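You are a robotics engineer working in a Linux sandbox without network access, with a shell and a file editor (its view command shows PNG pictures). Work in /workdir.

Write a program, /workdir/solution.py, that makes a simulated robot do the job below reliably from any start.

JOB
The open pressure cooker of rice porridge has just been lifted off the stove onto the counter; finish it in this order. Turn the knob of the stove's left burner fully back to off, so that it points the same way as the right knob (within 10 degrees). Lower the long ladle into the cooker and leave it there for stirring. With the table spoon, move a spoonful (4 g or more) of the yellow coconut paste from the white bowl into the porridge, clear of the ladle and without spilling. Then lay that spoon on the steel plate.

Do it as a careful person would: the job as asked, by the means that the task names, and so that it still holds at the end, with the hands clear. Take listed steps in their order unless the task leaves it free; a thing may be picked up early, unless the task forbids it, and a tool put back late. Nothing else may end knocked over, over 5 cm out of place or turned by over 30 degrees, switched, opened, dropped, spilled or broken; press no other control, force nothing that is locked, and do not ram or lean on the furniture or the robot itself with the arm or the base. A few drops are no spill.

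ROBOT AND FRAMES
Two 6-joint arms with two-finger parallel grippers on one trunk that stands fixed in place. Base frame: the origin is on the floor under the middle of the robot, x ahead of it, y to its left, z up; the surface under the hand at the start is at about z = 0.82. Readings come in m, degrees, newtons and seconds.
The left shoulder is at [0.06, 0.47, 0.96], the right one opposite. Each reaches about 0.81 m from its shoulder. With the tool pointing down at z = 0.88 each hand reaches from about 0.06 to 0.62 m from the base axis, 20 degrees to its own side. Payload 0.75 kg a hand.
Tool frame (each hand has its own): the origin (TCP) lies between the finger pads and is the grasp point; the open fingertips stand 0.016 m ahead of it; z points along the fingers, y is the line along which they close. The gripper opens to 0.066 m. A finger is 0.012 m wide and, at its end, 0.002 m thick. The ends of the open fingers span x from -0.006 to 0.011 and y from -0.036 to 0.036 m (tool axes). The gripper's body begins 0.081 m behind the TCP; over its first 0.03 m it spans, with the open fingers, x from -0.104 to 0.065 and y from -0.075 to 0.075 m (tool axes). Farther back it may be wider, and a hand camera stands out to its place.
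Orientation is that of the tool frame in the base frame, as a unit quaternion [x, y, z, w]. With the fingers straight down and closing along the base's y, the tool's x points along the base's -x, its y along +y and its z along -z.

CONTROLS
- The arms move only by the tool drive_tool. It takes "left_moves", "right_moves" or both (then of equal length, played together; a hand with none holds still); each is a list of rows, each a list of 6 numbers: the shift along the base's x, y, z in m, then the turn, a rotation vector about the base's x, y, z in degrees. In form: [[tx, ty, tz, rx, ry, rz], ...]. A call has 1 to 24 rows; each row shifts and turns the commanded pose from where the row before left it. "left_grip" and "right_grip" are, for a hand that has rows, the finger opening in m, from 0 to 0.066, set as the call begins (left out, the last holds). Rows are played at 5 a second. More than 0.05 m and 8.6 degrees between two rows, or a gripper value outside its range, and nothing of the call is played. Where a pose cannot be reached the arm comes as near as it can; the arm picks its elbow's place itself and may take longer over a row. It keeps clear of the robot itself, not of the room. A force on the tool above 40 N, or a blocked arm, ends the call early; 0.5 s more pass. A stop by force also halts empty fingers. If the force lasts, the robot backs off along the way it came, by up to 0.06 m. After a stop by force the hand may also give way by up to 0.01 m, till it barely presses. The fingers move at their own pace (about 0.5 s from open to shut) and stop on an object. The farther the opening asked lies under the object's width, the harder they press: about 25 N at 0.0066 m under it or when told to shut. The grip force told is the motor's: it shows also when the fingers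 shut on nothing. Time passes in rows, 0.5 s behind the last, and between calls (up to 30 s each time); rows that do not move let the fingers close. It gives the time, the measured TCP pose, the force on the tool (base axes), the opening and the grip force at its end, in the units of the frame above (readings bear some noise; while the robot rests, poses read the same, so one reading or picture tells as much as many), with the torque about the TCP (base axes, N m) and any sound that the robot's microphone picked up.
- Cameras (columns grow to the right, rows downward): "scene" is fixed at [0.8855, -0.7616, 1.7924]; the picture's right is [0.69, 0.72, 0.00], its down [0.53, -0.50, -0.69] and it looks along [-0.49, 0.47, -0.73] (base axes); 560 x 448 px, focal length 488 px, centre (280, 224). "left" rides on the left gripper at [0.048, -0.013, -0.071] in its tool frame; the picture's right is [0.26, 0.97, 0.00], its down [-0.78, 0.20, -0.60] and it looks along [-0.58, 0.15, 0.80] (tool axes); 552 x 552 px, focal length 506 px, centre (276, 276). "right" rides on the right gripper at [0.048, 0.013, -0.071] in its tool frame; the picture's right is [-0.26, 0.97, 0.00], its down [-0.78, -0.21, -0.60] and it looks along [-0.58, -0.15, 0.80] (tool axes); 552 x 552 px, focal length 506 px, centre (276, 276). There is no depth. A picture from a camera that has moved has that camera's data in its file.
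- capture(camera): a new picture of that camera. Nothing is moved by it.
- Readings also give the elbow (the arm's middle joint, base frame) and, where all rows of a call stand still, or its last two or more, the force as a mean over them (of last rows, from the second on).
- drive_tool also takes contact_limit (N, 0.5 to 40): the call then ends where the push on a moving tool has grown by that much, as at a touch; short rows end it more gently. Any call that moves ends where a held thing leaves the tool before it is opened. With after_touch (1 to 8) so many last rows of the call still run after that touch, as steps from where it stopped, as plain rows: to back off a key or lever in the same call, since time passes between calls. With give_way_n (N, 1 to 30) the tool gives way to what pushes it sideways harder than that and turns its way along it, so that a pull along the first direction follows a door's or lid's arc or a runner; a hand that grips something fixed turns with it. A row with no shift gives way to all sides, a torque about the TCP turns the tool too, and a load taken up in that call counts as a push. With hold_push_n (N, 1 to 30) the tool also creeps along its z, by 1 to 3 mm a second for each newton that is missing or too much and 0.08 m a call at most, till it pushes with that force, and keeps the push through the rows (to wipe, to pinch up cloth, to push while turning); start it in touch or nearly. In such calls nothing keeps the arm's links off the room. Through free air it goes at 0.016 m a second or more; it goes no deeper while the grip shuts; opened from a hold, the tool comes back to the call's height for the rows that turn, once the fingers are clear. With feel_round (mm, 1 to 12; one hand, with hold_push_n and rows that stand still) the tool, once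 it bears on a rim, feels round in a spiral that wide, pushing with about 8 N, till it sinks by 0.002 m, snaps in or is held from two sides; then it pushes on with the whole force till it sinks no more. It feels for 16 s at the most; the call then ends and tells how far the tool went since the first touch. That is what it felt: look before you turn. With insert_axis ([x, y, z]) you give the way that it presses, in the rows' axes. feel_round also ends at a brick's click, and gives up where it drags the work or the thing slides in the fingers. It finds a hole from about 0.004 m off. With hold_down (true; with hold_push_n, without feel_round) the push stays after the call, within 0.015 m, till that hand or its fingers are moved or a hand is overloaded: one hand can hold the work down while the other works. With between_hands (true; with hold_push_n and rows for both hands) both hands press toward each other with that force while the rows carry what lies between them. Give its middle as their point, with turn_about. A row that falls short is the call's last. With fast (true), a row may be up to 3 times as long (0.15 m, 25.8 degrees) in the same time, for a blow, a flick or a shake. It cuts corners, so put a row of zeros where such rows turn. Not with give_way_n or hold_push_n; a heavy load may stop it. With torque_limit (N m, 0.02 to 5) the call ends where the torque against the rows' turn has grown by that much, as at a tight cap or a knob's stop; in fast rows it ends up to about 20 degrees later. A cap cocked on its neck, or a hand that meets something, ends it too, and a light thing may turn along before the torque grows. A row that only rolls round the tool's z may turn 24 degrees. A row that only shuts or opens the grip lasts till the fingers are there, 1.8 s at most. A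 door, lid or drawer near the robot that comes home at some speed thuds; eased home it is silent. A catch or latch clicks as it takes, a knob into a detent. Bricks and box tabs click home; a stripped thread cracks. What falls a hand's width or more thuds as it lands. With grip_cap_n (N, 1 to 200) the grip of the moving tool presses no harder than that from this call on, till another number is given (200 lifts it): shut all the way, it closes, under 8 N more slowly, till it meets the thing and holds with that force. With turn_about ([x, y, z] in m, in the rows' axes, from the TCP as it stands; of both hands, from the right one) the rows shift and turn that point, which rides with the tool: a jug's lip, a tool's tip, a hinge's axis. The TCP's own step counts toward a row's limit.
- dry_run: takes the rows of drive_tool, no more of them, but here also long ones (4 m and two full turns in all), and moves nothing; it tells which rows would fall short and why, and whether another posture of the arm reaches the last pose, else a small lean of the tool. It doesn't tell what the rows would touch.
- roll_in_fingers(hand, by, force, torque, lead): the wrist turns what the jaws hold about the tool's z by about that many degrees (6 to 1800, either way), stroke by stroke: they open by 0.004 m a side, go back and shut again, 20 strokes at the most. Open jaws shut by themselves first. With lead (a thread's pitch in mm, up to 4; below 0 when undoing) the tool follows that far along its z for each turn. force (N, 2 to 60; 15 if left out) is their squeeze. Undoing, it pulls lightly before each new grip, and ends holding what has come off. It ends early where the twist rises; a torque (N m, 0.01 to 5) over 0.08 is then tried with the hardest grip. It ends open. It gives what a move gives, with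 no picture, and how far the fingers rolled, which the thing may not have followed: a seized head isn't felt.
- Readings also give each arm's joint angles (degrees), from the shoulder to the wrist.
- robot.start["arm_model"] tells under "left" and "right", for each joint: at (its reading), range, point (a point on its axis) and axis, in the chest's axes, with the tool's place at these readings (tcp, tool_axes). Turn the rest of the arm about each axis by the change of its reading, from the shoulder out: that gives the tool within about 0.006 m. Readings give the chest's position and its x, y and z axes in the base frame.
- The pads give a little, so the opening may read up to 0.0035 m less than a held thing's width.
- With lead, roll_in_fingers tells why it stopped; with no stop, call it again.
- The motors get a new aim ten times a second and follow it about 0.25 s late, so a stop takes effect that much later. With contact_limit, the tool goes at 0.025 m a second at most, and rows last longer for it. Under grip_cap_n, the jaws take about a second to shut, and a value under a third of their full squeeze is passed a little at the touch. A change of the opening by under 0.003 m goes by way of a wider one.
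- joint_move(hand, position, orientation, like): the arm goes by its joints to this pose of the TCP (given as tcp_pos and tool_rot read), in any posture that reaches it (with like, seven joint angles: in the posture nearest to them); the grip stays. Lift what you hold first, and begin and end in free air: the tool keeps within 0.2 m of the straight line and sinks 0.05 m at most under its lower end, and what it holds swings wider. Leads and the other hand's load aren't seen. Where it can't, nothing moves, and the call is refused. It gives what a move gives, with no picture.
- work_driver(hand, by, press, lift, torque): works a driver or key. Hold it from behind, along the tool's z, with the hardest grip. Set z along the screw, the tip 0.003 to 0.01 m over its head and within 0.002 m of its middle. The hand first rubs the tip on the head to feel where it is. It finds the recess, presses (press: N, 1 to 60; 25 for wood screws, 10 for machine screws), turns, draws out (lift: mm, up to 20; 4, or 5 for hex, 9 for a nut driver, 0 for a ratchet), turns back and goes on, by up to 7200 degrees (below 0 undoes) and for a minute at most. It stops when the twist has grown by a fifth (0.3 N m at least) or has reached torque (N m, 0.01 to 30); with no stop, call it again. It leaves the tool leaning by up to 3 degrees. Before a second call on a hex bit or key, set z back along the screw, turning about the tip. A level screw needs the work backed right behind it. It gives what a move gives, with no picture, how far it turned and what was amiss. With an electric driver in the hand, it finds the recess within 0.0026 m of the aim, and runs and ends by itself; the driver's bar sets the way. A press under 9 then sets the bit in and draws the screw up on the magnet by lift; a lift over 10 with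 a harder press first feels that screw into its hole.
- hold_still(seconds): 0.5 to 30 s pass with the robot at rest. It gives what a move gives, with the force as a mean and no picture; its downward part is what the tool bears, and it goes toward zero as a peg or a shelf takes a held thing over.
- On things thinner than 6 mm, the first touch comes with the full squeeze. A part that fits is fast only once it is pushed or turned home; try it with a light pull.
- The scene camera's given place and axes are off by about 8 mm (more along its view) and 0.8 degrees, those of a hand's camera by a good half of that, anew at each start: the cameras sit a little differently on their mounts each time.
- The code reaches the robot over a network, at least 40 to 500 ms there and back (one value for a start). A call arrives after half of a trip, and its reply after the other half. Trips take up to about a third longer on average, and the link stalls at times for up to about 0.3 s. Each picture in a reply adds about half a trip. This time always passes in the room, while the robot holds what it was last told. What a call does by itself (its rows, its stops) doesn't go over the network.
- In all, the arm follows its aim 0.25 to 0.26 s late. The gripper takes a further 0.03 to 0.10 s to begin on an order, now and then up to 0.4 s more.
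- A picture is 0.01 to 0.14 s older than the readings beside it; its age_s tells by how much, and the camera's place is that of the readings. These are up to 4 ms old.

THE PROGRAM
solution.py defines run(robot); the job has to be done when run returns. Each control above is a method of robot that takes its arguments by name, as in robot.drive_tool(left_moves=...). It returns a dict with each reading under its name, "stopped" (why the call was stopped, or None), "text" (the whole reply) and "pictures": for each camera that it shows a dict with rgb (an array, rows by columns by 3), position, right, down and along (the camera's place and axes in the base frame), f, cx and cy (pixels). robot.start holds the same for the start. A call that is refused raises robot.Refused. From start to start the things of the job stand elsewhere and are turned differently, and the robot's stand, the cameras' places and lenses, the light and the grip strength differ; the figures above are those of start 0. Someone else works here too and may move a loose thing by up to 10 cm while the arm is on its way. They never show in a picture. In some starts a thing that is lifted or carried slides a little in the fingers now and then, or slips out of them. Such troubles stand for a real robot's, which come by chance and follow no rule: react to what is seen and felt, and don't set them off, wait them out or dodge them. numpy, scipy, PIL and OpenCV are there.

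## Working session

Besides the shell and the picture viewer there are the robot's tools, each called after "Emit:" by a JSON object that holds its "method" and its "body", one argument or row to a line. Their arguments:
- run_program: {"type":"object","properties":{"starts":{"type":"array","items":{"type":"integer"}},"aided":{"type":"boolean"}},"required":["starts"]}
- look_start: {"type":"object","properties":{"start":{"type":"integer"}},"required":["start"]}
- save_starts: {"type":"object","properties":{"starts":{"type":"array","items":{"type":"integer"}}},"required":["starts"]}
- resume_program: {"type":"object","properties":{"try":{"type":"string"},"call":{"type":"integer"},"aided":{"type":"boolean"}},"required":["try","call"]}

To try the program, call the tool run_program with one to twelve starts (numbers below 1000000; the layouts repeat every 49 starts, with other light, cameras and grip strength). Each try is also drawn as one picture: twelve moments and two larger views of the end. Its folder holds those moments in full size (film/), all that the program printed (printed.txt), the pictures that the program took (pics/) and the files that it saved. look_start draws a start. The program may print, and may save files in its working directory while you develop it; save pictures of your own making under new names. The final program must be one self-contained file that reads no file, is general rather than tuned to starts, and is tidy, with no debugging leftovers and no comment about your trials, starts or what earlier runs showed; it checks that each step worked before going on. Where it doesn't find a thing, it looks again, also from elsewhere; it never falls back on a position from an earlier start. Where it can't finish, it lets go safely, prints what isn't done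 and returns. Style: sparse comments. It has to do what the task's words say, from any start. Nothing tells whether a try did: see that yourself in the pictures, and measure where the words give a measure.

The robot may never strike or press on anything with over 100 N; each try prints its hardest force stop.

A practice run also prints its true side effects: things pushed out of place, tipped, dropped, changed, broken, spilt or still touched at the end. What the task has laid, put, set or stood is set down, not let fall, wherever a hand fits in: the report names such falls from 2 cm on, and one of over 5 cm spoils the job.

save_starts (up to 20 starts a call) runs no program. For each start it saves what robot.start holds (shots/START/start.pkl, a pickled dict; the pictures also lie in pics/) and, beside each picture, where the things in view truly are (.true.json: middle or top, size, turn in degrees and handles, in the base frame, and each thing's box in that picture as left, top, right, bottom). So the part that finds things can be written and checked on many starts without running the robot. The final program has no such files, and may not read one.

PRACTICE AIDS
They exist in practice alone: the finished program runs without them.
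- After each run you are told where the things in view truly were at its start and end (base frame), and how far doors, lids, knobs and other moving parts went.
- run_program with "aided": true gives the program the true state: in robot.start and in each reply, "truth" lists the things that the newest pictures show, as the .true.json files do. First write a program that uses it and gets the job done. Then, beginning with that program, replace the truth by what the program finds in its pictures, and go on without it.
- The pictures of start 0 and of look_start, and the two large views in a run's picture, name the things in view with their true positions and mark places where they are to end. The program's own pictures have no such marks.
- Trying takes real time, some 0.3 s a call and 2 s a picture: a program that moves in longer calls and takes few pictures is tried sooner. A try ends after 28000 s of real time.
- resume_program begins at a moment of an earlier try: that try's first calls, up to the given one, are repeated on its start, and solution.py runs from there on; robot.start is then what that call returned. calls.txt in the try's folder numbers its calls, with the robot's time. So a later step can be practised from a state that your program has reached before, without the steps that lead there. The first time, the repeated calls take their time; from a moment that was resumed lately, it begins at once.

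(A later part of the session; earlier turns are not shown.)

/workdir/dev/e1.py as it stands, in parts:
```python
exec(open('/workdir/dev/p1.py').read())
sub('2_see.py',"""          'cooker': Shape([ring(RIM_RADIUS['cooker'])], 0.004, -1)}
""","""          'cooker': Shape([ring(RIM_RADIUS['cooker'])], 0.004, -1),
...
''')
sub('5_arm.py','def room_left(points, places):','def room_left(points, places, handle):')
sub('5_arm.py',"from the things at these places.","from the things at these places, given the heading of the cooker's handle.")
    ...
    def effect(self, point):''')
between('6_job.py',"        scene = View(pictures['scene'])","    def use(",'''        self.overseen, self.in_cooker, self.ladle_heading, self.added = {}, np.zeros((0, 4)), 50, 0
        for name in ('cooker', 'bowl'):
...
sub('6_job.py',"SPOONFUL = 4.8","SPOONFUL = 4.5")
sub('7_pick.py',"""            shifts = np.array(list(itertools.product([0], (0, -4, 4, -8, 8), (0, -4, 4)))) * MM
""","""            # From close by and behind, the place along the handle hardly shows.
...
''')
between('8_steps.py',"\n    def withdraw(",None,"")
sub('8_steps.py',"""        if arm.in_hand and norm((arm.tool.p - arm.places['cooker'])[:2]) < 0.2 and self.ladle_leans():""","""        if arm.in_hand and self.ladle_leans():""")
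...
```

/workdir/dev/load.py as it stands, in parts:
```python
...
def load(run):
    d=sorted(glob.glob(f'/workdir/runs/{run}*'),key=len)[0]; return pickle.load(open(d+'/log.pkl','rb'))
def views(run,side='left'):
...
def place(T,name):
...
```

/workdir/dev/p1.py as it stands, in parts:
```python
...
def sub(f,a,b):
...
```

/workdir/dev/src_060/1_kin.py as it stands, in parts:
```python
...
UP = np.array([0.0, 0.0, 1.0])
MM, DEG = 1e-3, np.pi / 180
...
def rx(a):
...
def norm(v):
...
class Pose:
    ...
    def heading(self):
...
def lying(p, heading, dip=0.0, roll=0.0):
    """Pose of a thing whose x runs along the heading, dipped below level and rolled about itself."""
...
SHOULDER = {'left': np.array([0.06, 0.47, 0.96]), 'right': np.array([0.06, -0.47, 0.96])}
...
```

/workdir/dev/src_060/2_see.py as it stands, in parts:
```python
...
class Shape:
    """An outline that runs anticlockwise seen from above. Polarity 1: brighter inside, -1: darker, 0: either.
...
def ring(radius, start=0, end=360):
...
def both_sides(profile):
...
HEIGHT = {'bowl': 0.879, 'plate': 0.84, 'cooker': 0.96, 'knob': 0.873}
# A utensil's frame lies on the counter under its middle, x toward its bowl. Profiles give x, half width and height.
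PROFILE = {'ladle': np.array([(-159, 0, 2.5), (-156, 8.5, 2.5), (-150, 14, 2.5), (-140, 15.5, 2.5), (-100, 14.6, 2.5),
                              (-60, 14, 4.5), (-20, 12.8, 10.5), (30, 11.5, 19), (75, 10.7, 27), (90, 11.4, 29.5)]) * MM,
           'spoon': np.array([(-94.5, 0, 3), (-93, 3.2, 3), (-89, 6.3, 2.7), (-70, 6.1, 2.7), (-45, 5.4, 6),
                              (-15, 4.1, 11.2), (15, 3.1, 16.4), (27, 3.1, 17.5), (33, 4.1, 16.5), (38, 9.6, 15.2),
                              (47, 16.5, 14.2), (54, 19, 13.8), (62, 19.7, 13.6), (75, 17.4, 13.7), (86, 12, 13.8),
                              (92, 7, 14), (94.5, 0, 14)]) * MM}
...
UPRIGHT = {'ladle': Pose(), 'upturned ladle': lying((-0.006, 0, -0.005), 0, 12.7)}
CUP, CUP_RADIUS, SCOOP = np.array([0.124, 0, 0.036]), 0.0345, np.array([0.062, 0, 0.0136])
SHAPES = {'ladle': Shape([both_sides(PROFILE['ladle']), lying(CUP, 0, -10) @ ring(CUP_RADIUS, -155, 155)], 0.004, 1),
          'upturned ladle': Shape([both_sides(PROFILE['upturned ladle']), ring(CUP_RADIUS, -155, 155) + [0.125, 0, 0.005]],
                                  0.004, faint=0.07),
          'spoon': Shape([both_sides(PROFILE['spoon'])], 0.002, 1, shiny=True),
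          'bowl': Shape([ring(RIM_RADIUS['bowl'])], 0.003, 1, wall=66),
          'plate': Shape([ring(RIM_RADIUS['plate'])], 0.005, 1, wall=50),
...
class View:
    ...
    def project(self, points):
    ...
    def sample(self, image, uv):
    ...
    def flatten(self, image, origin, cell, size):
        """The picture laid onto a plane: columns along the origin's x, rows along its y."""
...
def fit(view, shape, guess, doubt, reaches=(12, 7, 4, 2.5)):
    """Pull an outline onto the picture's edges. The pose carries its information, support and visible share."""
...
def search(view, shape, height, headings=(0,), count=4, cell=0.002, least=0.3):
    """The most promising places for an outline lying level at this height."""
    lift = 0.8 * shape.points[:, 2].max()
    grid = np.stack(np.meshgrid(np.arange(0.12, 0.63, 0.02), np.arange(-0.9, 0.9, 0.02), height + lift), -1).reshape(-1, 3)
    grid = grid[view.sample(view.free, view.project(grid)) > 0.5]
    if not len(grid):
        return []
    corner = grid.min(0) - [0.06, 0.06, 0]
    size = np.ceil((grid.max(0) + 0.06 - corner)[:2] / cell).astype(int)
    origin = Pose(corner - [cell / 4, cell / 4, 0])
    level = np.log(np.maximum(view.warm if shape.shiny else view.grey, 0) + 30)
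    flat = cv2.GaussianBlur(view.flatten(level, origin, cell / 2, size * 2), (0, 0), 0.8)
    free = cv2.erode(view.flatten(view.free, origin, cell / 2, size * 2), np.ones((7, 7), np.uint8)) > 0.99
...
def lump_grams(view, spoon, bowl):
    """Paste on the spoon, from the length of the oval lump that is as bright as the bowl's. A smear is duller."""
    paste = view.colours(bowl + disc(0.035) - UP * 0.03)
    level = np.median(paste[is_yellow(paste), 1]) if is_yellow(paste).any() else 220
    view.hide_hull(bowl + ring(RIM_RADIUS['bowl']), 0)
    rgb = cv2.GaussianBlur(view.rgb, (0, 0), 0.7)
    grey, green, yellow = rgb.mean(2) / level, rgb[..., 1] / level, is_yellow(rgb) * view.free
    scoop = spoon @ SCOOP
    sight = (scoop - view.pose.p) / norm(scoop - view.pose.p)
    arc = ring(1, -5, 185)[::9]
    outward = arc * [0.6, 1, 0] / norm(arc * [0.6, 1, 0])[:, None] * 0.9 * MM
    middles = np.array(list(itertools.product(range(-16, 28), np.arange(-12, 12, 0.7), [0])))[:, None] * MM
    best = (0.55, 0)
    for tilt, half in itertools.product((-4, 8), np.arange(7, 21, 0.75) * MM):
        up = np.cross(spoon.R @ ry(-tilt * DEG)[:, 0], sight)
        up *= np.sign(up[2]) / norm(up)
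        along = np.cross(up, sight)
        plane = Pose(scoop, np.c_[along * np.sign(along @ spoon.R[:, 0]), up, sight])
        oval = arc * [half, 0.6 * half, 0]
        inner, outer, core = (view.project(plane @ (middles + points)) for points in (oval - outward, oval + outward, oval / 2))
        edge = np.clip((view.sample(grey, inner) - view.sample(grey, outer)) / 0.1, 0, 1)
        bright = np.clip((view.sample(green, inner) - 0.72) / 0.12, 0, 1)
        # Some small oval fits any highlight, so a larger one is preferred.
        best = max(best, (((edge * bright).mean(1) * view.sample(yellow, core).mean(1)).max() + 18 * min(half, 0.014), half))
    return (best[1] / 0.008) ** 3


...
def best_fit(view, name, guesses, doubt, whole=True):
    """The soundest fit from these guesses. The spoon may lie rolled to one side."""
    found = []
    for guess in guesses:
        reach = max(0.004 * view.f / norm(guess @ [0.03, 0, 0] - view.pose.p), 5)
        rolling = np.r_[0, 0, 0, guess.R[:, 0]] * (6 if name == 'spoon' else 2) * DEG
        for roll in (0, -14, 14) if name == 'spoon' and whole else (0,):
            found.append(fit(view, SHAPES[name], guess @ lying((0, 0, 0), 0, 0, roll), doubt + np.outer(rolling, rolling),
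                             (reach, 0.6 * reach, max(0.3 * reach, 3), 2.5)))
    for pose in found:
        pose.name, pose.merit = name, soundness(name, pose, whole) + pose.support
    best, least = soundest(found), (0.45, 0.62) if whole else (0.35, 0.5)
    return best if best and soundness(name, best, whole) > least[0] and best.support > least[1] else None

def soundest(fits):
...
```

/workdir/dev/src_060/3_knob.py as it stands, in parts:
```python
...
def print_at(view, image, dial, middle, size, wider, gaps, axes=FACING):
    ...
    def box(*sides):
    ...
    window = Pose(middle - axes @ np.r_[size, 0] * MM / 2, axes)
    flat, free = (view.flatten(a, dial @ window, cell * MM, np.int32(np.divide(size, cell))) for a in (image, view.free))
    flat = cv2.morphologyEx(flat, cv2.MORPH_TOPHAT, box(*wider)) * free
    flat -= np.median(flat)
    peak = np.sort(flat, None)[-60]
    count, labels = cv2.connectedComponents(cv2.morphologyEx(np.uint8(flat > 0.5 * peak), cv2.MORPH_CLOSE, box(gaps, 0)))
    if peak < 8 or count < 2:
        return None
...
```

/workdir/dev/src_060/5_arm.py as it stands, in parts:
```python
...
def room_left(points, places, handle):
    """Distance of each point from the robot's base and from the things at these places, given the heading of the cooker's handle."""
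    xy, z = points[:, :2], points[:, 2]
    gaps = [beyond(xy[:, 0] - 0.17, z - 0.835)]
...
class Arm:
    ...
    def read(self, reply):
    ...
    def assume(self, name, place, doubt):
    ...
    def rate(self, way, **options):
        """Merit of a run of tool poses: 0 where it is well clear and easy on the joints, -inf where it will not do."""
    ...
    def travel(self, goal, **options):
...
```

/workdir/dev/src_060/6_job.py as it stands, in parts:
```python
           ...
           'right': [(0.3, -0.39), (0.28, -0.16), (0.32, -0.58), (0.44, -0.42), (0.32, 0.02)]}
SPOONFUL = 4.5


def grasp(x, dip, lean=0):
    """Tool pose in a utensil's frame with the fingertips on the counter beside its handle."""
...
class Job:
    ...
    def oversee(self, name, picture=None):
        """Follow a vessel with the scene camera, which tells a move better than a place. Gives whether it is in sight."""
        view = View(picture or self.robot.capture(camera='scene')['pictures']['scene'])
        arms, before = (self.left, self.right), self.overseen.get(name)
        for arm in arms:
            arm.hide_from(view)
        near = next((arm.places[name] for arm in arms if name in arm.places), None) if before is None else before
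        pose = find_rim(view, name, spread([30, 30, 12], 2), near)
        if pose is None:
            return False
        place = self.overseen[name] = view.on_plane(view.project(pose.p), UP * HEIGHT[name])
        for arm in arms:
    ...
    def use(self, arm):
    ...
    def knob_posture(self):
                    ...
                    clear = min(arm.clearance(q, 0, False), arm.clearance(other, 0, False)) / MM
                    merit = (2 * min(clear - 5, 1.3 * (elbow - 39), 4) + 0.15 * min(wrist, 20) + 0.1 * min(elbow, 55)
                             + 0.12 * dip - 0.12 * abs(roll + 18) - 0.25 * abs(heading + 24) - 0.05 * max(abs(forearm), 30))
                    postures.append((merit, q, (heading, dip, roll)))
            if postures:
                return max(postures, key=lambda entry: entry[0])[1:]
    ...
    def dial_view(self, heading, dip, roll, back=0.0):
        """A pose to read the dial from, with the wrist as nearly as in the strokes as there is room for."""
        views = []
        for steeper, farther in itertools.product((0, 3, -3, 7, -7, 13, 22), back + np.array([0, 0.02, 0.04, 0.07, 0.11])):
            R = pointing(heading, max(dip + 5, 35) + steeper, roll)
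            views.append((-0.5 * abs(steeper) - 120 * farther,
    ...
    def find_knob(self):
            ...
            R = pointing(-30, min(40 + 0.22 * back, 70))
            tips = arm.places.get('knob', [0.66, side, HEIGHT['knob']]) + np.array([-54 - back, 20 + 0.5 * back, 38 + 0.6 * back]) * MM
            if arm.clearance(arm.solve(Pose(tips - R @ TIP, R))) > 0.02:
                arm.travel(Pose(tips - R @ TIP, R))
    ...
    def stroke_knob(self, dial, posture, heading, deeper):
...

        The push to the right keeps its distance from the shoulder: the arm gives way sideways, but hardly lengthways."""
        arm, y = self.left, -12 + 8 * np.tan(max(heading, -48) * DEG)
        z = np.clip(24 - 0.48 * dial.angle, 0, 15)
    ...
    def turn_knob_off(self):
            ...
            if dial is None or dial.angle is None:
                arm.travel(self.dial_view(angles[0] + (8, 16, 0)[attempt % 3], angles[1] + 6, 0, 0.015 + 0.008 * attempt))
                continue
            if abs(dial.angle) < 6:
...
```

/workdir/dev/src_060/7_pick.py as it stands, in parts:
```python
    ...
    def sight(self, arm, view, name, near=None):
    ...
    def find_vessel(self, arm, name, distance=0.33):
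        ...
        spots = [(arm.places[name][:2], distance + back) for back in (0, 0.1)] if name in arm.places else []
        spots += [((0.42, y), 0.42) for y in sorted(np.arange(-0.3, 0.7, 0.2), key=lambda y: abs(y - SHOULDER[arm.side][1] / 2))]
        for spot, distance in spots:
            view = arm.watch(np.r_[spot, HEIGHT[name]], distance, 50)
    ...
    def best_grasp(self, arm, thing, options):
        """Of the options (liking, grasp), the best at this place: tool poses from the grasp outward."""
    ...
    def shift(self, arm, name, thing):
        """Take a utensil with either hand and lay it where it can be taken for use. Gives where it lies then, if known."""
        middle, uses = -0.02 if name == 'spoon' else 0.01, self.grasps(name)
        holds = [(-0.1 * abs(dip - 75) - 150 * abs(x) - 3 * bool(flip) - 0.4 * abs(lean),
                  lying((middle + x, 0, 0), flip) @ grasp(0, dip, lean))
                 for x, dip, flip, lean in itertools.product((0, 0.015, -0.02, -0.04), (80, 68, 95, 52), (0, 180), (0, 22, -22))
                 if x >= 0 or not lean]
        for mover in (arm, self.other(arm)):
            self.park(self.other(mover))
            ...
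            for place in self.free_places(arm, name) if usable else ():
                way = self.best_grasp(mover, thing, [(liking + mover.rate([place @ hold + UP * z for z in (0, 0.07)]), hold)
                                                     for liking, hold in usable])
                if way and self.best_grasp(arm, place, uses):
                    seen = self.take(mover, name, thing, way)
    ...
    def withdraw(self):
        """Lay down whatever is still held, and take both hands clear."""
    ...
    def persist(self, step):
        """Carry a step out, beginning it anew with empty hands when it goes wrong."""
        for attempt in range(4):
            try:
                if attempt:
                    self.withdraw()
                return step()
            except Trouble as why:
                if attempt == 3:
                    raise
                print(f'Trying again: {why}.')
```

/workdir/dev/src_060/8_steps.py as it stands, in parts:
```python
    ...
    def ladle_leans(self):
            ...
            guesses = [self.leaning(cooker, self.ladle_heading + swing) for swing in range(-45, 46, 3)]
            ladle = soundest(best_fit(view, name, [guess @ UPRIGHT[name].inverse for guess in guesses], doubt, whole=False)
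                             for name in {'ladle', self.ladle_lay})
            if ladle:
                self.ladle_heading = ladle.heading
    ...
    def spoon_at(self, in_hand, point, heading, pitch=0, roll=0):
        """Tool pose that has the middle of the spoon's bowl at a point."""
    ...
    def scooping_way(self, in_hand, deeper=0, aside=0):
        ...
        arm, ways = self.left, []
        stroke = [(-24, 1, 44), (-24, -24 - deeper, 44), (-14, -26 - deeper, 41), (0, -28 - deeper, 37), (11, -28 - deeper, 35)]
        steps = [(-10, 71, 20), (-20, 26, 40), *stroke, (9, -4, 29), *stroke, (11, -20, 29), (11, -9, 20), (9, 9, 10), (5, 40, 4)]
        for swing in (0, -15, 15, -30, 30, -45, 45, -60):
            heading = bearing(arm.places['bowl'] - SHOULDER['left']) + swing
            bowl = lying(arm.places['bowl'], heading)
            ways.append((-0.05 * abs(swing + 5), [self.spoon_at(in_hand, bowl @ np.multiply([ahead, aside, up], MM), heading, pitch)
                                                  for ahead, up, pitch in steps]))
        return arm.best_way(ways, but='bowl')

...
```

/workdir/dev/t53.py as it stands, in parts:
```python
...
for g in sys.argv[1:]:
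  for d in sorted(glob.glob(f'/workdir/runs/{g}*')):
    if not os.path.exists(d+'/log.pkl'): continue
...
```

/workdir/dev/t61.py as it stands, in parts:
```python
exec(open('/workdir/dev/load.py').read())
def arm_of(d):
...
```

```bash
cd /workdir; cat > dev/e2.py <<'EOF'
exec(open('/workdir/dev/p1.py').read())
sub('2_see.py', """PROFILE = {'ladle': np.array([(-159, 0, 2.5), (-156, 8.5, 2.5), (-150, 14, 2.5), (-140, 15.5, 2.5), (-100, 14.6, 2.5),
                              (-60, 14, 4.5), (-20, 12.8, 10.5), (30, 11.5, 19), (75, 10.7, 27), (90, 11.4, 29.5)]) * MM,
""", """PROFILE = {'ladle': np.array([(-159, 0, 2.5), (-156, 8.5, 2.5), (-150, 14, 2.5), (-140, 15.5, 2.5), (-100, 14.6, 2.5),
                              (-60, 14, 4.5), (-20, 12.8, 10.5), (30, 11.5, 19), (75, 10.7, 27),
                              (90, 11.4, 29.5)]) * MM,
""")
sub('2_see.py', """          'upturned ladle': Shape([both_sides(PROFILE['upturned ladle']), ring(CUP_RADIUS, -155, 155) + [0.125, 0, 0.005]],
                                  0.004, faint=0.07),
""", """          'upturned ladle': Shape([both_sides(PROFILE['upturned ladle']),
                                   ring(CUP_RADIUS, -155, 155) + [0.125, 0, 0.005]], 0.004, faint=0.07),
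""")
sub('2_see.py', """    grid = np.stack(np.meshgrid(np.arange(0.12, 0.63, 0.02), np.arange(-0.9, 0.9, 0.02), height + lift), -1).reshape(-1, 3)
""", """    grid = np.array(list(itertools.product(np.arange(0.12, 0.63, 0.02), np.arange(-0.9, 0.9, 0.02), [height + lift])))
""")
sub('2_see.py', """        inner, outer, core = (view.project(plane @ (middles + points)) for points in (oval - outward, oval + outward, oval / 2))
""", """        inner, outer, core = (view.project(plane @ (middles + points))
                              for points in (oval - outward, oval + outward, oval / 2))
""")
sub('2_see.py', """        # Some small oval fits any highlight, so a larger one is preferred.
        best = max(best, (((edge * bright).mean(1) * view.sample(yellow, core).mean(1)).max() + 18 * min(half, 0.014), half))
""", """        match = ((edge * bright).mean(1) * view.sample(yellow, core).mean(1)).max()
        # Some small oval fits any highlight, so a larger one is preferred.
        best = max(best, (match + 18 * min(half, 0.014), half))
""")
sub('2_see.py', """        for roll in (0, -14, 14) if name == 'spoon' and whole else (0,):
            found.append(fit(view, SHAPES[name], guess @ lying((0, 0, 0), 0, 0, roll), doubt + np.outer(rolling, rolling),
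""", """        for roll in (0, -14, 14) if name == 'spoon' and whole else (0,):
            found.append(fit(view, SHAPES[name], guess @ Pose(R=rx(roll * DEG)), doubt + np.outer(rolling, rolling),
""")
sub('3_knob.py', """    flat, free = (view.flatten(a, dial @ window, cell * MM, np.int32(np.divide(size, cell))) for a in (image, view.free))
""", """    cells = np.int32(np.divide(size, cell))
    flat, free = (view.flatten(layer, dial @ window, cell * MM, cells) for layer in (image, view.free))
""")
sub('3_knob.py', """    count, labels = cv2.connectedComponents(cv2.morphologyEx(np.uint8(flat > 0.5 * peak), cv2.MORPH_CLOSE, box(gaps, 0)))
""", """    words = cv2.morphologyEx(np.uint8(flat > 0.5 * peak), cv2.MORPH_CLOSE, box(gaps, 0))
    count, labels = cv2.connectedComponents(words)
""")
sub('5_arm.py', '''    """Distance of each point from the robot's base and from the things at these places, given the heading of the cooker's handle."""
''', '''    """Distance of each point from the robot's base and the things at these places. Handle: the cooker's heading."""
''')
sub('6_job.py', '''        """Follow a vessel with the scene camera, which tells a move better than a place. Gives whether it is in sight."""
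''', '''        """Follow a vessel with the scene camera, which tells a move better than a place. Gives whether it is seen."""
''')
sub('6_job.py', """        for arm in arms:
            if name not in arm.places:
                arm.assume(name, place, 0.03)
            elif before is not None and norm(place - before) > 0.012 and norm(arm.places[name] - before) < norm(arm.places[name] - place) + 0.01:
                arm.assume(name, arm.places[name] + place - before, 0.006)
        if name == 'cooker' and (before is None or norm(place - before) > 0.012):
""", """        moved = before is not None and norm(place - before) > 0.012
        for arm in arms:
            known = arm.places.get(name)
            if known is None:
                arm.assume(name, place, 0.03)
            elif moved and norm(known - before) < norm(known - place) + 0.01:
                arm.assume(name, known + place - before, 0.006)
        if name == 'cooker' and (before is None or moved):
""")
sub('6_job.py', """                    merit = (2 * min(clear - 5, 1.3 * (elbow - 39), 4) + 0.15 * min(wrist, 20) + 0.1 * min(elbow, 55)
                             + 0.12 * dip - 0.12 * abs(roll + 18) - 0.25 * abs(heading + 24) - 0.05 * max(abs(forearm), 30))
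""", """                    merit = (2 * min(clear - 5, 1.3 * (elbow - 39), 4) + 0.15 * min(wrist, 20) + 0.1 * min(elbow, 55)
                             + 0.12 * dip - 0.12 * abs(roll + 18) - 0.25 * abs(heading + 24)
                             - 0.05 * max(abs(forearm), 30))
""")
sub('6_job.py', """        for steeper, farther in itertools.product((0, 3, -3, 7, -7, 13, 22), back + np.array([0, 0.02, 0.04, 0.07, 0.11])):
""", """        distances = back + np.array([0, 0.02, 0.04, 0.07, 0.11])
        for steeper, farther in itertools.product((0, 3, -3, 7, -7, 13, 22), distances):
""")
sub('6_job.py', """            tips = arm.places.get('knob', [0.66, side, HEIGHT['knob']]) + np.array([-54 - back, 20 + 0.5 * back, 38 + 0.6 * back]) * MM
""", """            spot = arm.places.get('knob', [0.66, side, HEIGHT['knob']])
            tips = spot + np.array([-54 - back, 20 + 0.5 * back, 38 + 0.6 * back]) * MM
""")
sub('6_job.py', """        The push to the right keeps its distance from the shoulder: the arm gives way sideways, but hardly lengthways.\"\"\"
""", """        The push to the right keeps its distance from the shoulder: the arm gives way sideways, hardly lengthways.\"\"\"
""")
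sub('6_job.py', """                arm.travel(self.dial_view(angles[0] + (8, 16, 0)[attempt % 3], angles[1] + 6, 0, 0.015 + 0.008 * attempt))
""", """                swing = (8, 16, 0)[attempt % 3]
                arm.travel(self.dial_view(angles[0] + swing, angles[1] + 6, 0, 0.015 + 0.008 * attempt))
""")
sub('7_pick.py', """        spots += [((0.42, y), 0.42) for y in sorted(np.arange(-0.3, 0.7, 0.2), key=lambda y: abs(y - SHOULDER[arm.side][1] / 2))]
""", """        ahead = SHOULDER[arm.side][1] / 2
        spots += [((0.42, y), 0.42) for y in sorted(np.arange(-0.3, 0.7, 0.2), key=lambda y: abs(y - ahead))]
""")
sub('7_pick.py', """        holds = [(-0.1 * abs(dip - 75) - 150 * abs(x) - 3 * bool(flip) - 0.4 * abs(lean),
                  lying((middle + x, 0, 0), flip) @ grasp(0, dip, lean))
                 for x, dip, flip, lean in itertools.product((0, 0.015, -0.02, -0.04), (80, 68, 95, 52), (0, 180), (0, 22, -22))
                 if x >= 0 or not lean]
""", """        choices = itertools.product((0, 0.015, -0.02, -0.04), (80, 68, 95, 52), (0, 180), (0, 22, -22))
        holds = [(-0.1 * abs(dip - 75) - 150 * abs(x) - 3 * bool(flip) - 0.4 * abs(lean),
                  lying((middle + x, 0, 0), flip) @ grasp(0, dip, lean))
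                 for x, dip, flip, lean in choices if x >= 0 or not lean]
""")
sub('7_pick.py', '''        """Take a utensil with either hand and lay it where it can be taken for use. Gives where it lies then, if known."""
''', '''        """Take a utensil with either hand and lay it where it can be taken for use. Gives where it lies, if known."""
''')
sub('7_pick.py', """                way = self.best_grasp(mover, thing, [(liking + mover.rate([place @ hold + UP * z for z in (0, 0.07)]), hold)
                                                     for liking, hold in usable])
""", """                rated = [(liking + mover.rate([place @ hold + UP * z for z in (0, 0.07)]), hold)
                         for liking, hold in usable]
                way = self.best_grasp(mover, thing, rated)
""")
sub('7_pick.py', """        for attempt in range(4):
            try:
                if attempt:
                    self.withdraw()
                return step()
            except Trouble as why:
                if attempt == 3:
""", """        for attempt in range(ATTEMPTS):
            try:
                if attempt:
                    self.withdraw()
                return step()
            except Trouble as why:
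                if attempt == ATTEMPTS - 1:
""")
sub('6_job.py', "SPOONFUL = 4.5\n", "SPOONFUL, ATTEMPTS = 4.5, 6\n")
sub('8_steps.py', """            ladle = soundest(best_fit(view, name, [guess @ UPRIGHT[name].inverse for guess in guesses], doubt, whole=False)
                             for name in {'ladle', self.ladle_lay})
""", """            ladle = soundest(best_fit(view, name, [guess @ UPRIGHT[name].inverse for guess in guesses], doubt, False)
                             for name in {'ladle', self.ladle_lay})
""")
sub('8_steps.py', """        stroke = [(-24, 1, 44), (-24, -24 - deeper, 44), (-14, -26 - deeper, 41), (0, -28 - deeper, 37), (11, -28 - deeper, 35)]
        steps = [(-10, 71, 20), (-20, 26, 40), *stroke, (9, -4, 29), *stroke, (11, -20, 29), (11, -9, 20), (9, 9, 10), (5, 40, 4)]
""", """        # Each step: mm ahead of the bowl's middle, mm above its rim, and the spoon's dip.
        stroke = [(-24, 1, 44), (-24, -24 - deeper, 44), (-14, -26 - deeper, 41), (0, -28 - deeper, 37),
                  (11, -28 - deeper, 35)]
        steps = [(-10, 71, 20), (-20, 26, 40), *stroke, (9, -4, 29), *stroke,
                 (11, -20, 29), (11, -9, 20), (9, 9, 10), (5, 40, 4)]
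""")
sub('8_steps.py', """            ways.append((-0.05 * abs(swing + 5), [self.spoon_at(in_hand, bowl @ np.multiply([ahead, aside, up], MM), heading, pitch)
                                                  for ahead, up, pitch in steps]))
""", """            way = [self.spoon_at(in_hand, bowl @ np.multiply([ahead, aside, up], MM), heading, pitch)
                   for ahead, up, pitch in steps]
            ways.append((-0.05 * abs(swing + 5), way))
""")
EOF
python3 dev/e2.py; awk 'length>120{print FILENAME": "FNR": "length}' src/*.py; for f in src/*.py; do echo "== $f"; head -2 $f | cut -c1-60; echo ...; tail -3 $f | cut -c1-60 | cat -A | cut -c1-60; done; cat dev/t18.py; python3 -m pyflakes --version; python3 -m pycodestyle --version
```

```text
== src/1_kin.py
"""Turn the left burner off, put the ladle in the cooker, ad
import itertools
...
    return (sag + friction * sliding) * DEG$
$
$
== src/2_see.py
# ----------------------------------------------------------

...
$
def soundest(fits):$
    return max(filter(None, fits), key=lambda pose: pose.mer
== src/3_knob.py
# ----------------------------------------------------------

...
    return max(found, key=lambda dial: dial.support + dial.p
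$
$
== src/5_arm.py
# ----------------------------------------------------------

...
                break$
$
$
== src/6_job.py
# ----------------------------------------------------------

...
                before, stop = dial.angle, self.stroke_knob(
            arm.play(arm.sweep(arm.joints, arm.solve(self.di
        raise Trouble('the knob does not come to OFF')$
== src/7_pick.py

    # ---- finding things
...
                if attempt == ATTEMPTS - 1:$
                    raise$
                print(f'Trying again: {why}.')$
== src/8_steps.py

    # ---- the ladle
...
        self.put_down(arm, self.approach(arm, 'plate', self.
        if not self.spoon_on_plate():$
            raise Trouble('the spoon is not seen on the plat
== src/9_run.py


...
        job.withdraw()$
    except (Trouble, robot.Refused) as why:$
        print(f'The hands are not clear: {why}.')$
exec(open('/workdir/dev/mock.py').read())
import traceback
for i in map(int,sys.argv[1:]):
    r,job=world(i); t0=time.time(); W['angle']=0
    try:
        for step in (job.turn_knob_off,job.put_ladle,job.add_paste,job.lay_spoon,job.withdraw): step()
        print(i,'ok',round(r.t),W['notes'],round(time.time()-t0,1))
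    except Trouble as e: print(i,'FAIL',step.__name__,e,W['notes'],[f.name+':'+str(f.lineno) for f in traceback.extract_tb(e.__traceback__)][1:])
python3.13: No module named pyflakes
python3.13: No module named pycodestyle
```

```bash
cd /workdir; printf '\n\n' >> src/2_see.py; cat src/*.py > solution.py; python3 -m py_compile solution.py; grep -n -B3 '^# -----' solution.py | head -60; python3 dev/t18.py 0 5 9; python3 - <<'EOF'
import ast,re
s=open('/workdir/solution.py').read(); t=ast.parse(s)
names=[n.name for n in ast.walk(t) if isinstance(n,(ast.FunctionDef,ast.ClassDef))]
names+=[x.id for n in t.body if isinstance(n,ast.Assign) for tg in n.targets for x in ast.walk(tg) if isinstance(x,ast.Name)]
for n in set(names):
    if len(re.findall(r'\b'+n+r'\b',s))<2: print('unused',n)
attrs={x.attr for x in ast.walk(t) if isinstance(x,ast.Attribute) and isinstance(x.ctx,ast.Store)}
loads={x.attr for x in ast.walk(t) if isinstance(x,ast.Attribute) and isinstance(x.ctx,ast.Load)}
print('stored only',attrs-loads)
EOF
grep -n 'self.reply' solution.py
```

```text
17-    """A step cannot be finished."""
18-
19-
20:# ---------------------------------------------------------------- geometry
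--
98-    return rz(heading * DEG) @ ry((90 + dip) * DEG) @ rz(roll * DEG)
99-
100-
101:# ---------------------------------------------------------------- arm kinematics
--
154-    return (sag + friction * sliding) * DEG
155-
156-
157:# ---------------------------------------------------------------- outlines
--
219-              [(-140, 0, -10), (-136, 15, -10), (-105, 20, -10)])], 0.004)}
220-
221-
222:# ---------------------------------------------------------------- pictures
--
510-    return max(filter(None, fits), key=lambda pose: pose.merit, default=None)
511-
512-
513:# ---------------------------------------------------------------- the knob's dial
--
607-    return max(found, key=lambda dial: dial.support + dial.p[1], default=None)
608-
609-
610:# ---------------------------------------------------------------- clearance
--
660-    return np.min(gaps, 0)
661-
662-
663:# ---------------------------------------------------------------- one arm with its camera
--
993-                break
994-
995-
996:# ---------------------------------------------------------------- the job
0 ok 133 ['rel ladle', 'out [ 9. 29.]', 'rel spoon', 'rel spoon'] 2.9
5 ok 112 ['out [-28.  28.]', 'out [-28.  28.]', 'rel ladle', 'rel spoon'] 4.2
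9 ok 119 ['out [-28.  28.]', 'out [-28.  28.]', 'rel ladle', 'rel spoon'] 4.4
unused __matmul__
unused __sub__
unused __add__
stored only set()
926:            self.reply = self.robot.drive_tool(**{self.side + '_moves': rows[i:i + 24]}, **options)
927:            self.read(self.reply)
928:            stop = self.reply['stopped'] or next((key for key in self.reply if 'out of reach' in key), None)
```

```bash
cd /workdir; sed -i 's/self\.reply/reply/g' src/5_arm.py; cat src/*.py > solution.py; python3 -m py_compile solution.py; grep -n 'reply' solution.py
```

```text
685:    def read(self, reply):
686:        self.reading = np.delete(reply[self.side + '_joint angles'], 2) * DEG * SIGN[self.side]
687:        self.gap = reply[self.side + '_finger_gap']
926:            reply = self.robot.drive_tool(**{self.side + '_moves': rows[i:i + 24]}, **options)
927:            self.read(reply)
928:            stop = reply['stopped'] or next((key for key in reply if 'out of reach' in key), None)
```

Emit:
{"method": "run_program", "body": {
  "starts": [66,70,110,133]
}}

```text
start 66: the program ran to its end; ended at 153 s after 89 calls; force stops 0; side effects: none; picture: runs/061_start66/film.png
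truly, at the start (base frame, m): left burner knob middle [0.666, -0.03, 0.873], turned to 90.0 degrees (shut 0.0, open 180.0); ladle middle [0.298, -0.447, 0.825], turned -89.0 degrees; pressure cooker middle [0.432, -0.227, 0.89], turned 0.0 degrees; spoon middle [0.312, 0.061, 0.829], turned 22.0 degrees; white bowl of coconut paste middle [0.496, 0.071, 0.85], turned -10.0 degrees; steel plate top [0.378, 0.302, 0.821], turned -11.0 degrees; steel plate middle [0.378, 0.302, 0.83], turned -11.0 degrees
truly, at the end (base frame, m): left burner knob middle [0.666, -0.03, 0.873], turned to -0.0 degrees (shut 0.0, open 180.0); ladle middle [0.404, -0.21, 0.926], turned -131.0 degrees; pressure cooker middle [0.432, -0.227, 0.89], turned 0.0 degrees; spoon middle [0.38, 0.303, 0.835], turned -70.0 degrees; white bowl of coconut paste middle [0.499, 0.074, 0.85], turned -23.0 degrees; steel plate top [0.378, 0.302, 0.821], turned -11.0 degrees; steel plate middle [0.378, 0.302, 0.83], turned -11.0 degrees; steel bowl middle [0.585, 0.46, 0.845], turned -90.0 degrees; right burner knob middle [0.666, -0.341, 0.873], turned to 0.0 degrees (shut 0.0, open 180.0)
truly, parts that move: left burner knob turns from 0 (shut) to 180 (open) degrees: 90 at the start, -0 to 90 on the way, -0 at the end; lighter button slides from 0 (shut) to 14 (open) mm: -0 at the start, -0 to -0 on the way, -0 at the end; right burner knob turns from 0 (shut) to 180 (open) degrees: 0 at the start, 0 to 0 on the way, 0 at the end; right pot cupboard door turns from 0 (shut) to 108 (open) degrees: 0 at the start, 0 to 0 on the way, 0 at the end

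start 70: the program ran to its end; ended at 151 s after 95 calls; force stops 1, the hardest at 40 N; side effects: none; picture: runs/061_start70/film.png
truly, at the start (base frame, m): left burner knob middle [0.666, 0.02, 0.873], turned to 90.0 degrees (shut 0.0, open 180.0); ladle middle [0.298, -0.397, 0.825], turned -89.0 degrees; pressure cooker middle [0.432, -0.177, 0.89], turned 0.0 degrees; spoon middle [0.295, 0.177, 0.829], turned -180.0 degrees; white bowl of coconut paste middle [0.495, 0.125, 0.85], turned 83.0 degrees; steel plate top [0.35, 0.379, 0.821], turned 53.0 degrees; steel plate middle [0.35, 0.379, 0.83], turned 53.0 degrees; steel tumbler middle [0.56, 0.78, 0.866], turned -90.0 degrees; steel bowl middle [0.58, 0.655, 0.845], turned -90.0 degrees
truly, at the end (base frame, m): left burner knob middle [0.666, 0.02, 0.873], turned to 1.6 degrees (shut 0.0, open 180.0); ladle middle [0.405, -0.164, 0.927], turned -130.0 degrees; pressure cooker middle [0.432, -0.177, 0.89], turned 0.0 degrees; spoon middle [0.348, 0.385, 0.839], turned -70.0 degrees; white bowl of coconut paste middle [0.495, 0.125, 0.85], turned 83.0 degrees; steel plate top [0.35, 0.379, 0.821], turned 53.0 degrees; steel plate middle [0.35, 0.379, 0.83], turned 53.0 degrees; steel bowl middle [0.585, 0.51, 0.845], turned -90.0 degrees
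truly, parts that move: left burner knob turns from 0 (shut) to 180 (open) degrees: 90 at the start, 1.6 to 90 on the way, 1.6 at the end; lighter button slides from 0 (shut) to 14 (open) mm: -0 at the start, -0 to -0 on the way, -0 at the end; right burner knob turns from 0 (shut) to 180 (open) degrees: 0 at the start, 0 to 0 on the way, 0 at the end

start 110: the program ran to its end; ended at 178 s after 94 calls; force stops 0; side effects: none; picture: runs/061_start110/film.png
truly, at the start (base frame, m): left burner knob middle [0.666, 0.02, 0.873], turned to 90.0 degrees (shut 0.0, open 180.0); ladle middle [0.253, -0.446, 0.825], turned -86.0 degrees; pressure cooker middle [0.432, -0.177, 0.89], turned 0.0 degrees; spoon middle [0.262, 0.055, 0.829], turned -97.0 degrees; white bowl of coconut paste middle [0.428, 0.104, 0.85], turned -78.0 degrees; steel plate top [0.336, 0.347, 0.821], turned -128.0 degrees; steel plate middle [0.336, 0.347, 0.83], turned -128.0 degrees
truly, at the end (base frame, m): left burner knob middle [0.666, 0.02, 0.873], turned to -0.0 degrees (shut 0.0, open 180.0); ladle middle [0.405, -0.165, 0.928], turned -129.0 degrees; pressure cooker middle [0.432, -0.177, 0.89], turned 0.0 degrees; spoon middle [0.335, 0.347, 0.835], turned -69.0 degrees; white bowl of coconut paste middle [0.431, 0.102, 0.85], turned -80.0 degrees; steel plate top [0.336, 0.347, 0.821], turned -128.0 degrees; steel plate middle [0.336, 0.347, 0.83], turned -128.0 degrees; steel bowl middle [0.585, 0.51, 0.845], turned -90.0 degrees
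truly, parts that move: left burner knob turns from 0 (shut) to 180 (open) degrees: 90 at the start, -0 to 90 on the way, -0 at the end; lighter button slides from 0 (shut) to 14 (open) mm: -0 at the start, -0 to -0 on the way, -0 at the end; right burner knob turns from 0 (shut) to 180 (open) degrees: 0 at the start, 0 to 0 on the way, 0 at the end

start 133: the program ran to its end; ended at 152 s after 90 calls; force stops 0; side effects: none; picture: runs/061_start133/film.png
truly, at the start (base frame, m): left burner knob middle [0.666, 0.02, 0.873], turned to 90.0 degrees (shut 0.0, open 180.0); ladle middle [0.26, -0.168, 0.825], turned 87.0 degrees; pressure cooker middle [0.432, -0.177, 0.89], turned 0.0 degrees; spoon middle [0.297, 0.085, 0.829], turned -20.0 degrees; white bowl of coconut paste middle [0.487, 0.112, 0.85], turned 90.0 degrees; steel plate top [0.346, 0.433, 0.821], turned 124.0 degrees
truly, at the end (base frame, m): left burner knob middle [0.666, 0.02, 0.873], turned to 2.8 degrees (shut 0.0, open 180.0); ladle middle [0.406, -0.164, 0.927], turned -131.0 degrees; pressure cooker middle [0.432, -0.177, 0.89], turned 0.0 degrees; spoon middle [0.345, 0.435, 0.838], turned -70.0 degrees; white bowl of coconut paste middle [0.488, 0.111, 0.85], turned 90.0 degrees; steel plate top [0.346, 0.433, 0.821], turned 124.0 degrees; steel plate middle [0.346, 0.433, 0.83], turned 124.0 degrees; steel bowl middle [0.585, 0.51, 0.845], turned -90.0 degrees
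truly, parts that move: left burner knob turns from 0 (shut) to 180 (open) degrees: 90 at the start, 2.8 to 90 on the way, 2.8 at the end; lighter button slides from 0 (shut) to 14 (open) mm: -0 at the start, -0 to -0 on the way, -0 at the end; right burner knob turns from 0 (shut) to 180 (open) degrees: 0 at the start, 0 to 0 on the way, 0 at the end; left store cupboard door turns from 0 (shut) to 108 (open) degrees: 0 at the start, 0 to 0 on the way, 0 at the end; right pot cupboard door turns from 0 (shut) to 108 (open) degrees: 0 at the start, 0 to 0 on the way, 0 at the end
```

View /workdir/runs/061_start66/film.png

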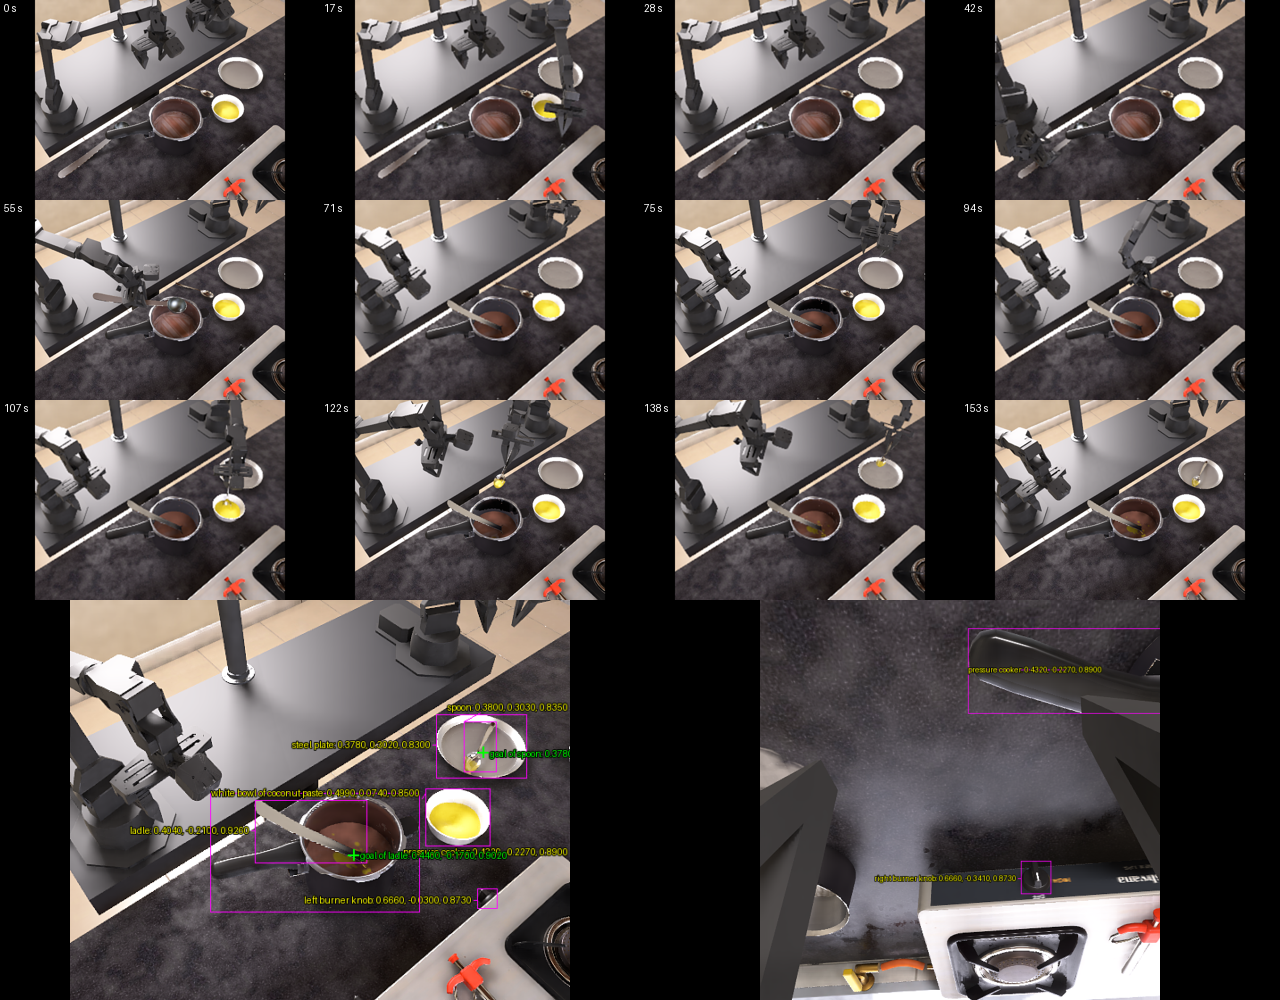

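```bash
cd /workdir; cp solution.py dev/clean_061.py; for d in runs/061*; do echo $d; cat $d/printed.txt; done; ls runs/061_start66 runs/061_start66/film; ls runs/061_start66/pics | tail -12; cat > dev/t62.py <<'EOF'
exec(open('/workdir/dev/load.py').read())
import os
for g in sys.argv[1:]:
  for d in sorted(glob.glob(f'/workdir/runs/{g}*')):
    if not os.path.exists(d+'/log.pkl'): continue
    L=pickle.load(open(d+'/log.pkl','rb'))
    B=[t for n,k,r in L for t in r.get('truth',[]) if t['name'].startswith('white bowl') and 'centre' in t]
    C=[t for n,k,r in L for t in r.get('truth',[]) if t['name'].startswith('pressure') and 'centre' in t]
    ns=sum(1 for n,k,r in L if n=='drive_tool')
    print(os.path.basename(d), 'bowl', np.round(np.subtract(B[-1]['centre'],B[0]['centre'])[:2]*1e3), (B[-1]['yaw']-B[0]['yaw']+180)%360-180, 'cooker', np.round(np.subtract(C[-1]['centre'],C[0]['centre'])[:2]*1e3), C[-1]['yaw']-C[0]['yaw'])
EOF
python3 dev/t62.py 055 056 059 060
```

```text
runs/061_start110
runs/061_start133
runs/061_start66
runs/061_start70
runs/061_start66:
calls.txt
film
film.png
pics
printed.txt
solution.py

runs/061_start66/film:
00_0s.png
01_17s.png
02_28s.png
03_42s.png
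04_55s.png
05_71s.png
06_75s.png
07_94s.png
08_107s.png
09_122s.png
10_138s.png
11_153s.png
090_scene.json
090_scene.png
091_left.json
091_left.png
097_right.json
097_right.png
100_scene.json
100_scene.png
101_left.json
101_left.png
109_left.json
109_left.png
055_start21 bowl [0. 0.] 0.0 cooker [0. 0.] 0.0
055_start23 bowl [ 3. -2.] -1.0 cooker [0. 0.] 0.0
055_start24 bowl [0. 0.] 0.0 cooker [0. 0.] 0.0
055_start29 bowl [ 2. -1.] -1.0 cooker [0. 0.] 0.0
055_start30 bowl [ 5. -5.] 1.0 cooker [0. 0.] 0.0
055_start31 bowl [ 2. -2.] 0.0 cooker [0. 0.] 0.0
055_start32 bowl [ 1. -1.] 0.0 cooker [0. 0.] 0.0
055_start33 bowl [ 3. -3.] 1.0 cooker [0. 0.] 0.0
056_start18 bowl [ 3. -2.] 0.0 cooker [0. 0.] 0.0
056_start21 bowl [ 1. -1.] 0.0 cooker [0. 0.] 0.0
056_start34 bowl [ 3. -3.] 0.0 cooker [0. 0.] 0.0
056_start35 bowl [ 3. -3.] 0.0 cooker [0. 0.] 0.0
056_start36 bowl [ 2. -2.] 1.0 cooker [0. 0.] 0.0
056_start37 bowl [ 3. -3.] 0.0 cooker [0. 0.] 0.0
056_start38 bowl [ 2. -2.] 0.0 cooker [0. 0.] 0.0
056_start39 bowl [ 2. -2.] 0.0 cooker [0. 0.] 0.0
056_start5 bowl [ 1. -1.] 0.0 cooker [0. 0.] 0.0
056_start6 bowl [ 5. -4.] -1.0 cooker [0. 0.] 0.0
059_start10 bowl [ 6. -3.] -2.0 cooker [0. 0.] 0.0
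059_start11 bowl [ 3. -1.] -1.0 cooker [0. 0.] 0.0
059_start12 bowl [ 5. -5.] -2.0 cooker [0. 0.] 0.0
059_start13 bowl [ 11. -15.] 1.0 cooker [0. 0.] 0.0
059_start14 bowl [ 9. -7.] -1.0 cooker [0. 0.] 0.0
059_start15 bowl [ 5. -4.] -1.0 cooker [0. 0.] 0.0
059_start16 bowl [ 3. -4.] 1.0 cooker [0. 0.] 0.0
059_start17 bowl [0. 0.] 0.0 cooker [0. 0.] 0.0
059_start20 bowl [ 3. -2.] -1.0 cooker [0. 0.] 0.0
059_start7 bowl [ 2. -1.] 0.0 cooker [0. 0.] 0.0
059_start8 bowl [0. 0.] 0.0 cooker [0. 0.] 0.0
059_start9 bowl [ 1. -1.] 0.0 cooker [0. 0.] 0.0
060_start0 bowl [ 1. -1.] 0.0 cooker [0. 0.] 0.0
060_start1 bowl [ 3. -2.] 0.0 cooker [0. 0.] 0.0
060_start12 bowl [ 2. -3.] 0.0 cooker [0. 0.] 0.0
060_start17 bowl [ 5. -4.] -3.0 cooker [0. 0.] 0.0
060_start2 bowl [ 3. -3.] 1.0 cooker [0. 0.] 0.0
060_start3 bowl [ 1. -1.] 0.0 cooker [0. 0.] 0.0
060_start4 bowl [ 1. -1.] 0.0 cooker [0. 0.] 0.0
```

```bash
cd /workdir; cat > dev/t63.py <<'EOF'
exec(open('/workdir/dev/load.py').read())
import os
for g in sys.argv[1:]:
  for d in sorted(glob.glob(f'/workdir/runs/{g}*')):
    if not os.path.exists(d+'/log.pkl'): continue
    L=pickle.load(open(d+'/log.pkl','rb'))
    B=[(i,t) for i,(n,k,r) in enumerate(L) for t in r.get('truth',[]) if t['name'].startswith('white bowl') and 'centre' in t]
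    K=[t for (n,k,r) in L for t in r.get('truth',[]) if t['name'].startswith('left burner') and 'centre' in t]
    if not B or not K: continue
    early=[t for i,t in B if i<34]
    print(os.path.basename(d), 'bowl-knob', np.round(np.subtract(B[0][1]['centre'],K[0]['centre'])[:2]*1e3), 'early', np.round(np.subtract(early[-1]['centre'],early[0]['centre'])[:2]*1e3), (early[-1]['yaw']-early[0]['yaw']+180)%360-180)
EOF
python3 dev/t63.py 04 05 060 | awk '{print}' | sort -t'[' -k2 | awk '!/early \[ ?-?0\. +-?0\.\] 0.0/'; python3 dev/t63.py 04 05 060 | wc -l; head -24 runs/061_start66/calls.txt | cut -c1-200
```

```text
040_start66 bowl-knob [-170.  101.] early [-3.  1.] -1.0
040_start17 bowl-knob [-170.  101.] early [-3.  2.] -1.0
045_start17 bowl-knob [-170.  101.] early [-8.  4.] -14.0
043_start17 bowl-knob [-170.  101.] early [0. 1.] 0.0
045_start115 bowl-knob [-170.  101.] early [1. 1.] -2.0
046_start49 bowl-knob [-174.   73.] early [-1.  0.] 0.0
044_start98 bowl-knob [-174.   73.] early [-2.  3.] -6.0
046_start88 bowl-knob [-194.   72.] early [-2.  2.] 4.0
043_start39 bowl-knob [-194.   72.] early [0. 1.] 2.0
045_start4 bowl-knob [-197.   72.] early [-7.  3.] 0.0
113
1 3.3 s drive_tool
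2 3.5 s capture
3 5.5 s drive_tool
4 5.7 s capture
5 8.2 s drive_tool
6 8.4 s capture
7 10.8 s drive_tool
8 11.1 s capture
9 16.9 s drive_tool
10 18.2 s drive_tool
11 18.5 s capture
12 22.1 s drive_tool
13 23.5 s drive_tool
14 23.7 s capture
15 25.2 s drive_tool
16 28.1 s drive_tool
17 28.4 s capture
18 30.5 s drive_tool
19 30.7 s capture
20 33.0 s drive_tool
21 33.2 s capture
22 36.9 s drive_tool
23 37.1 s capture
24 40.6 s drive_tool
```

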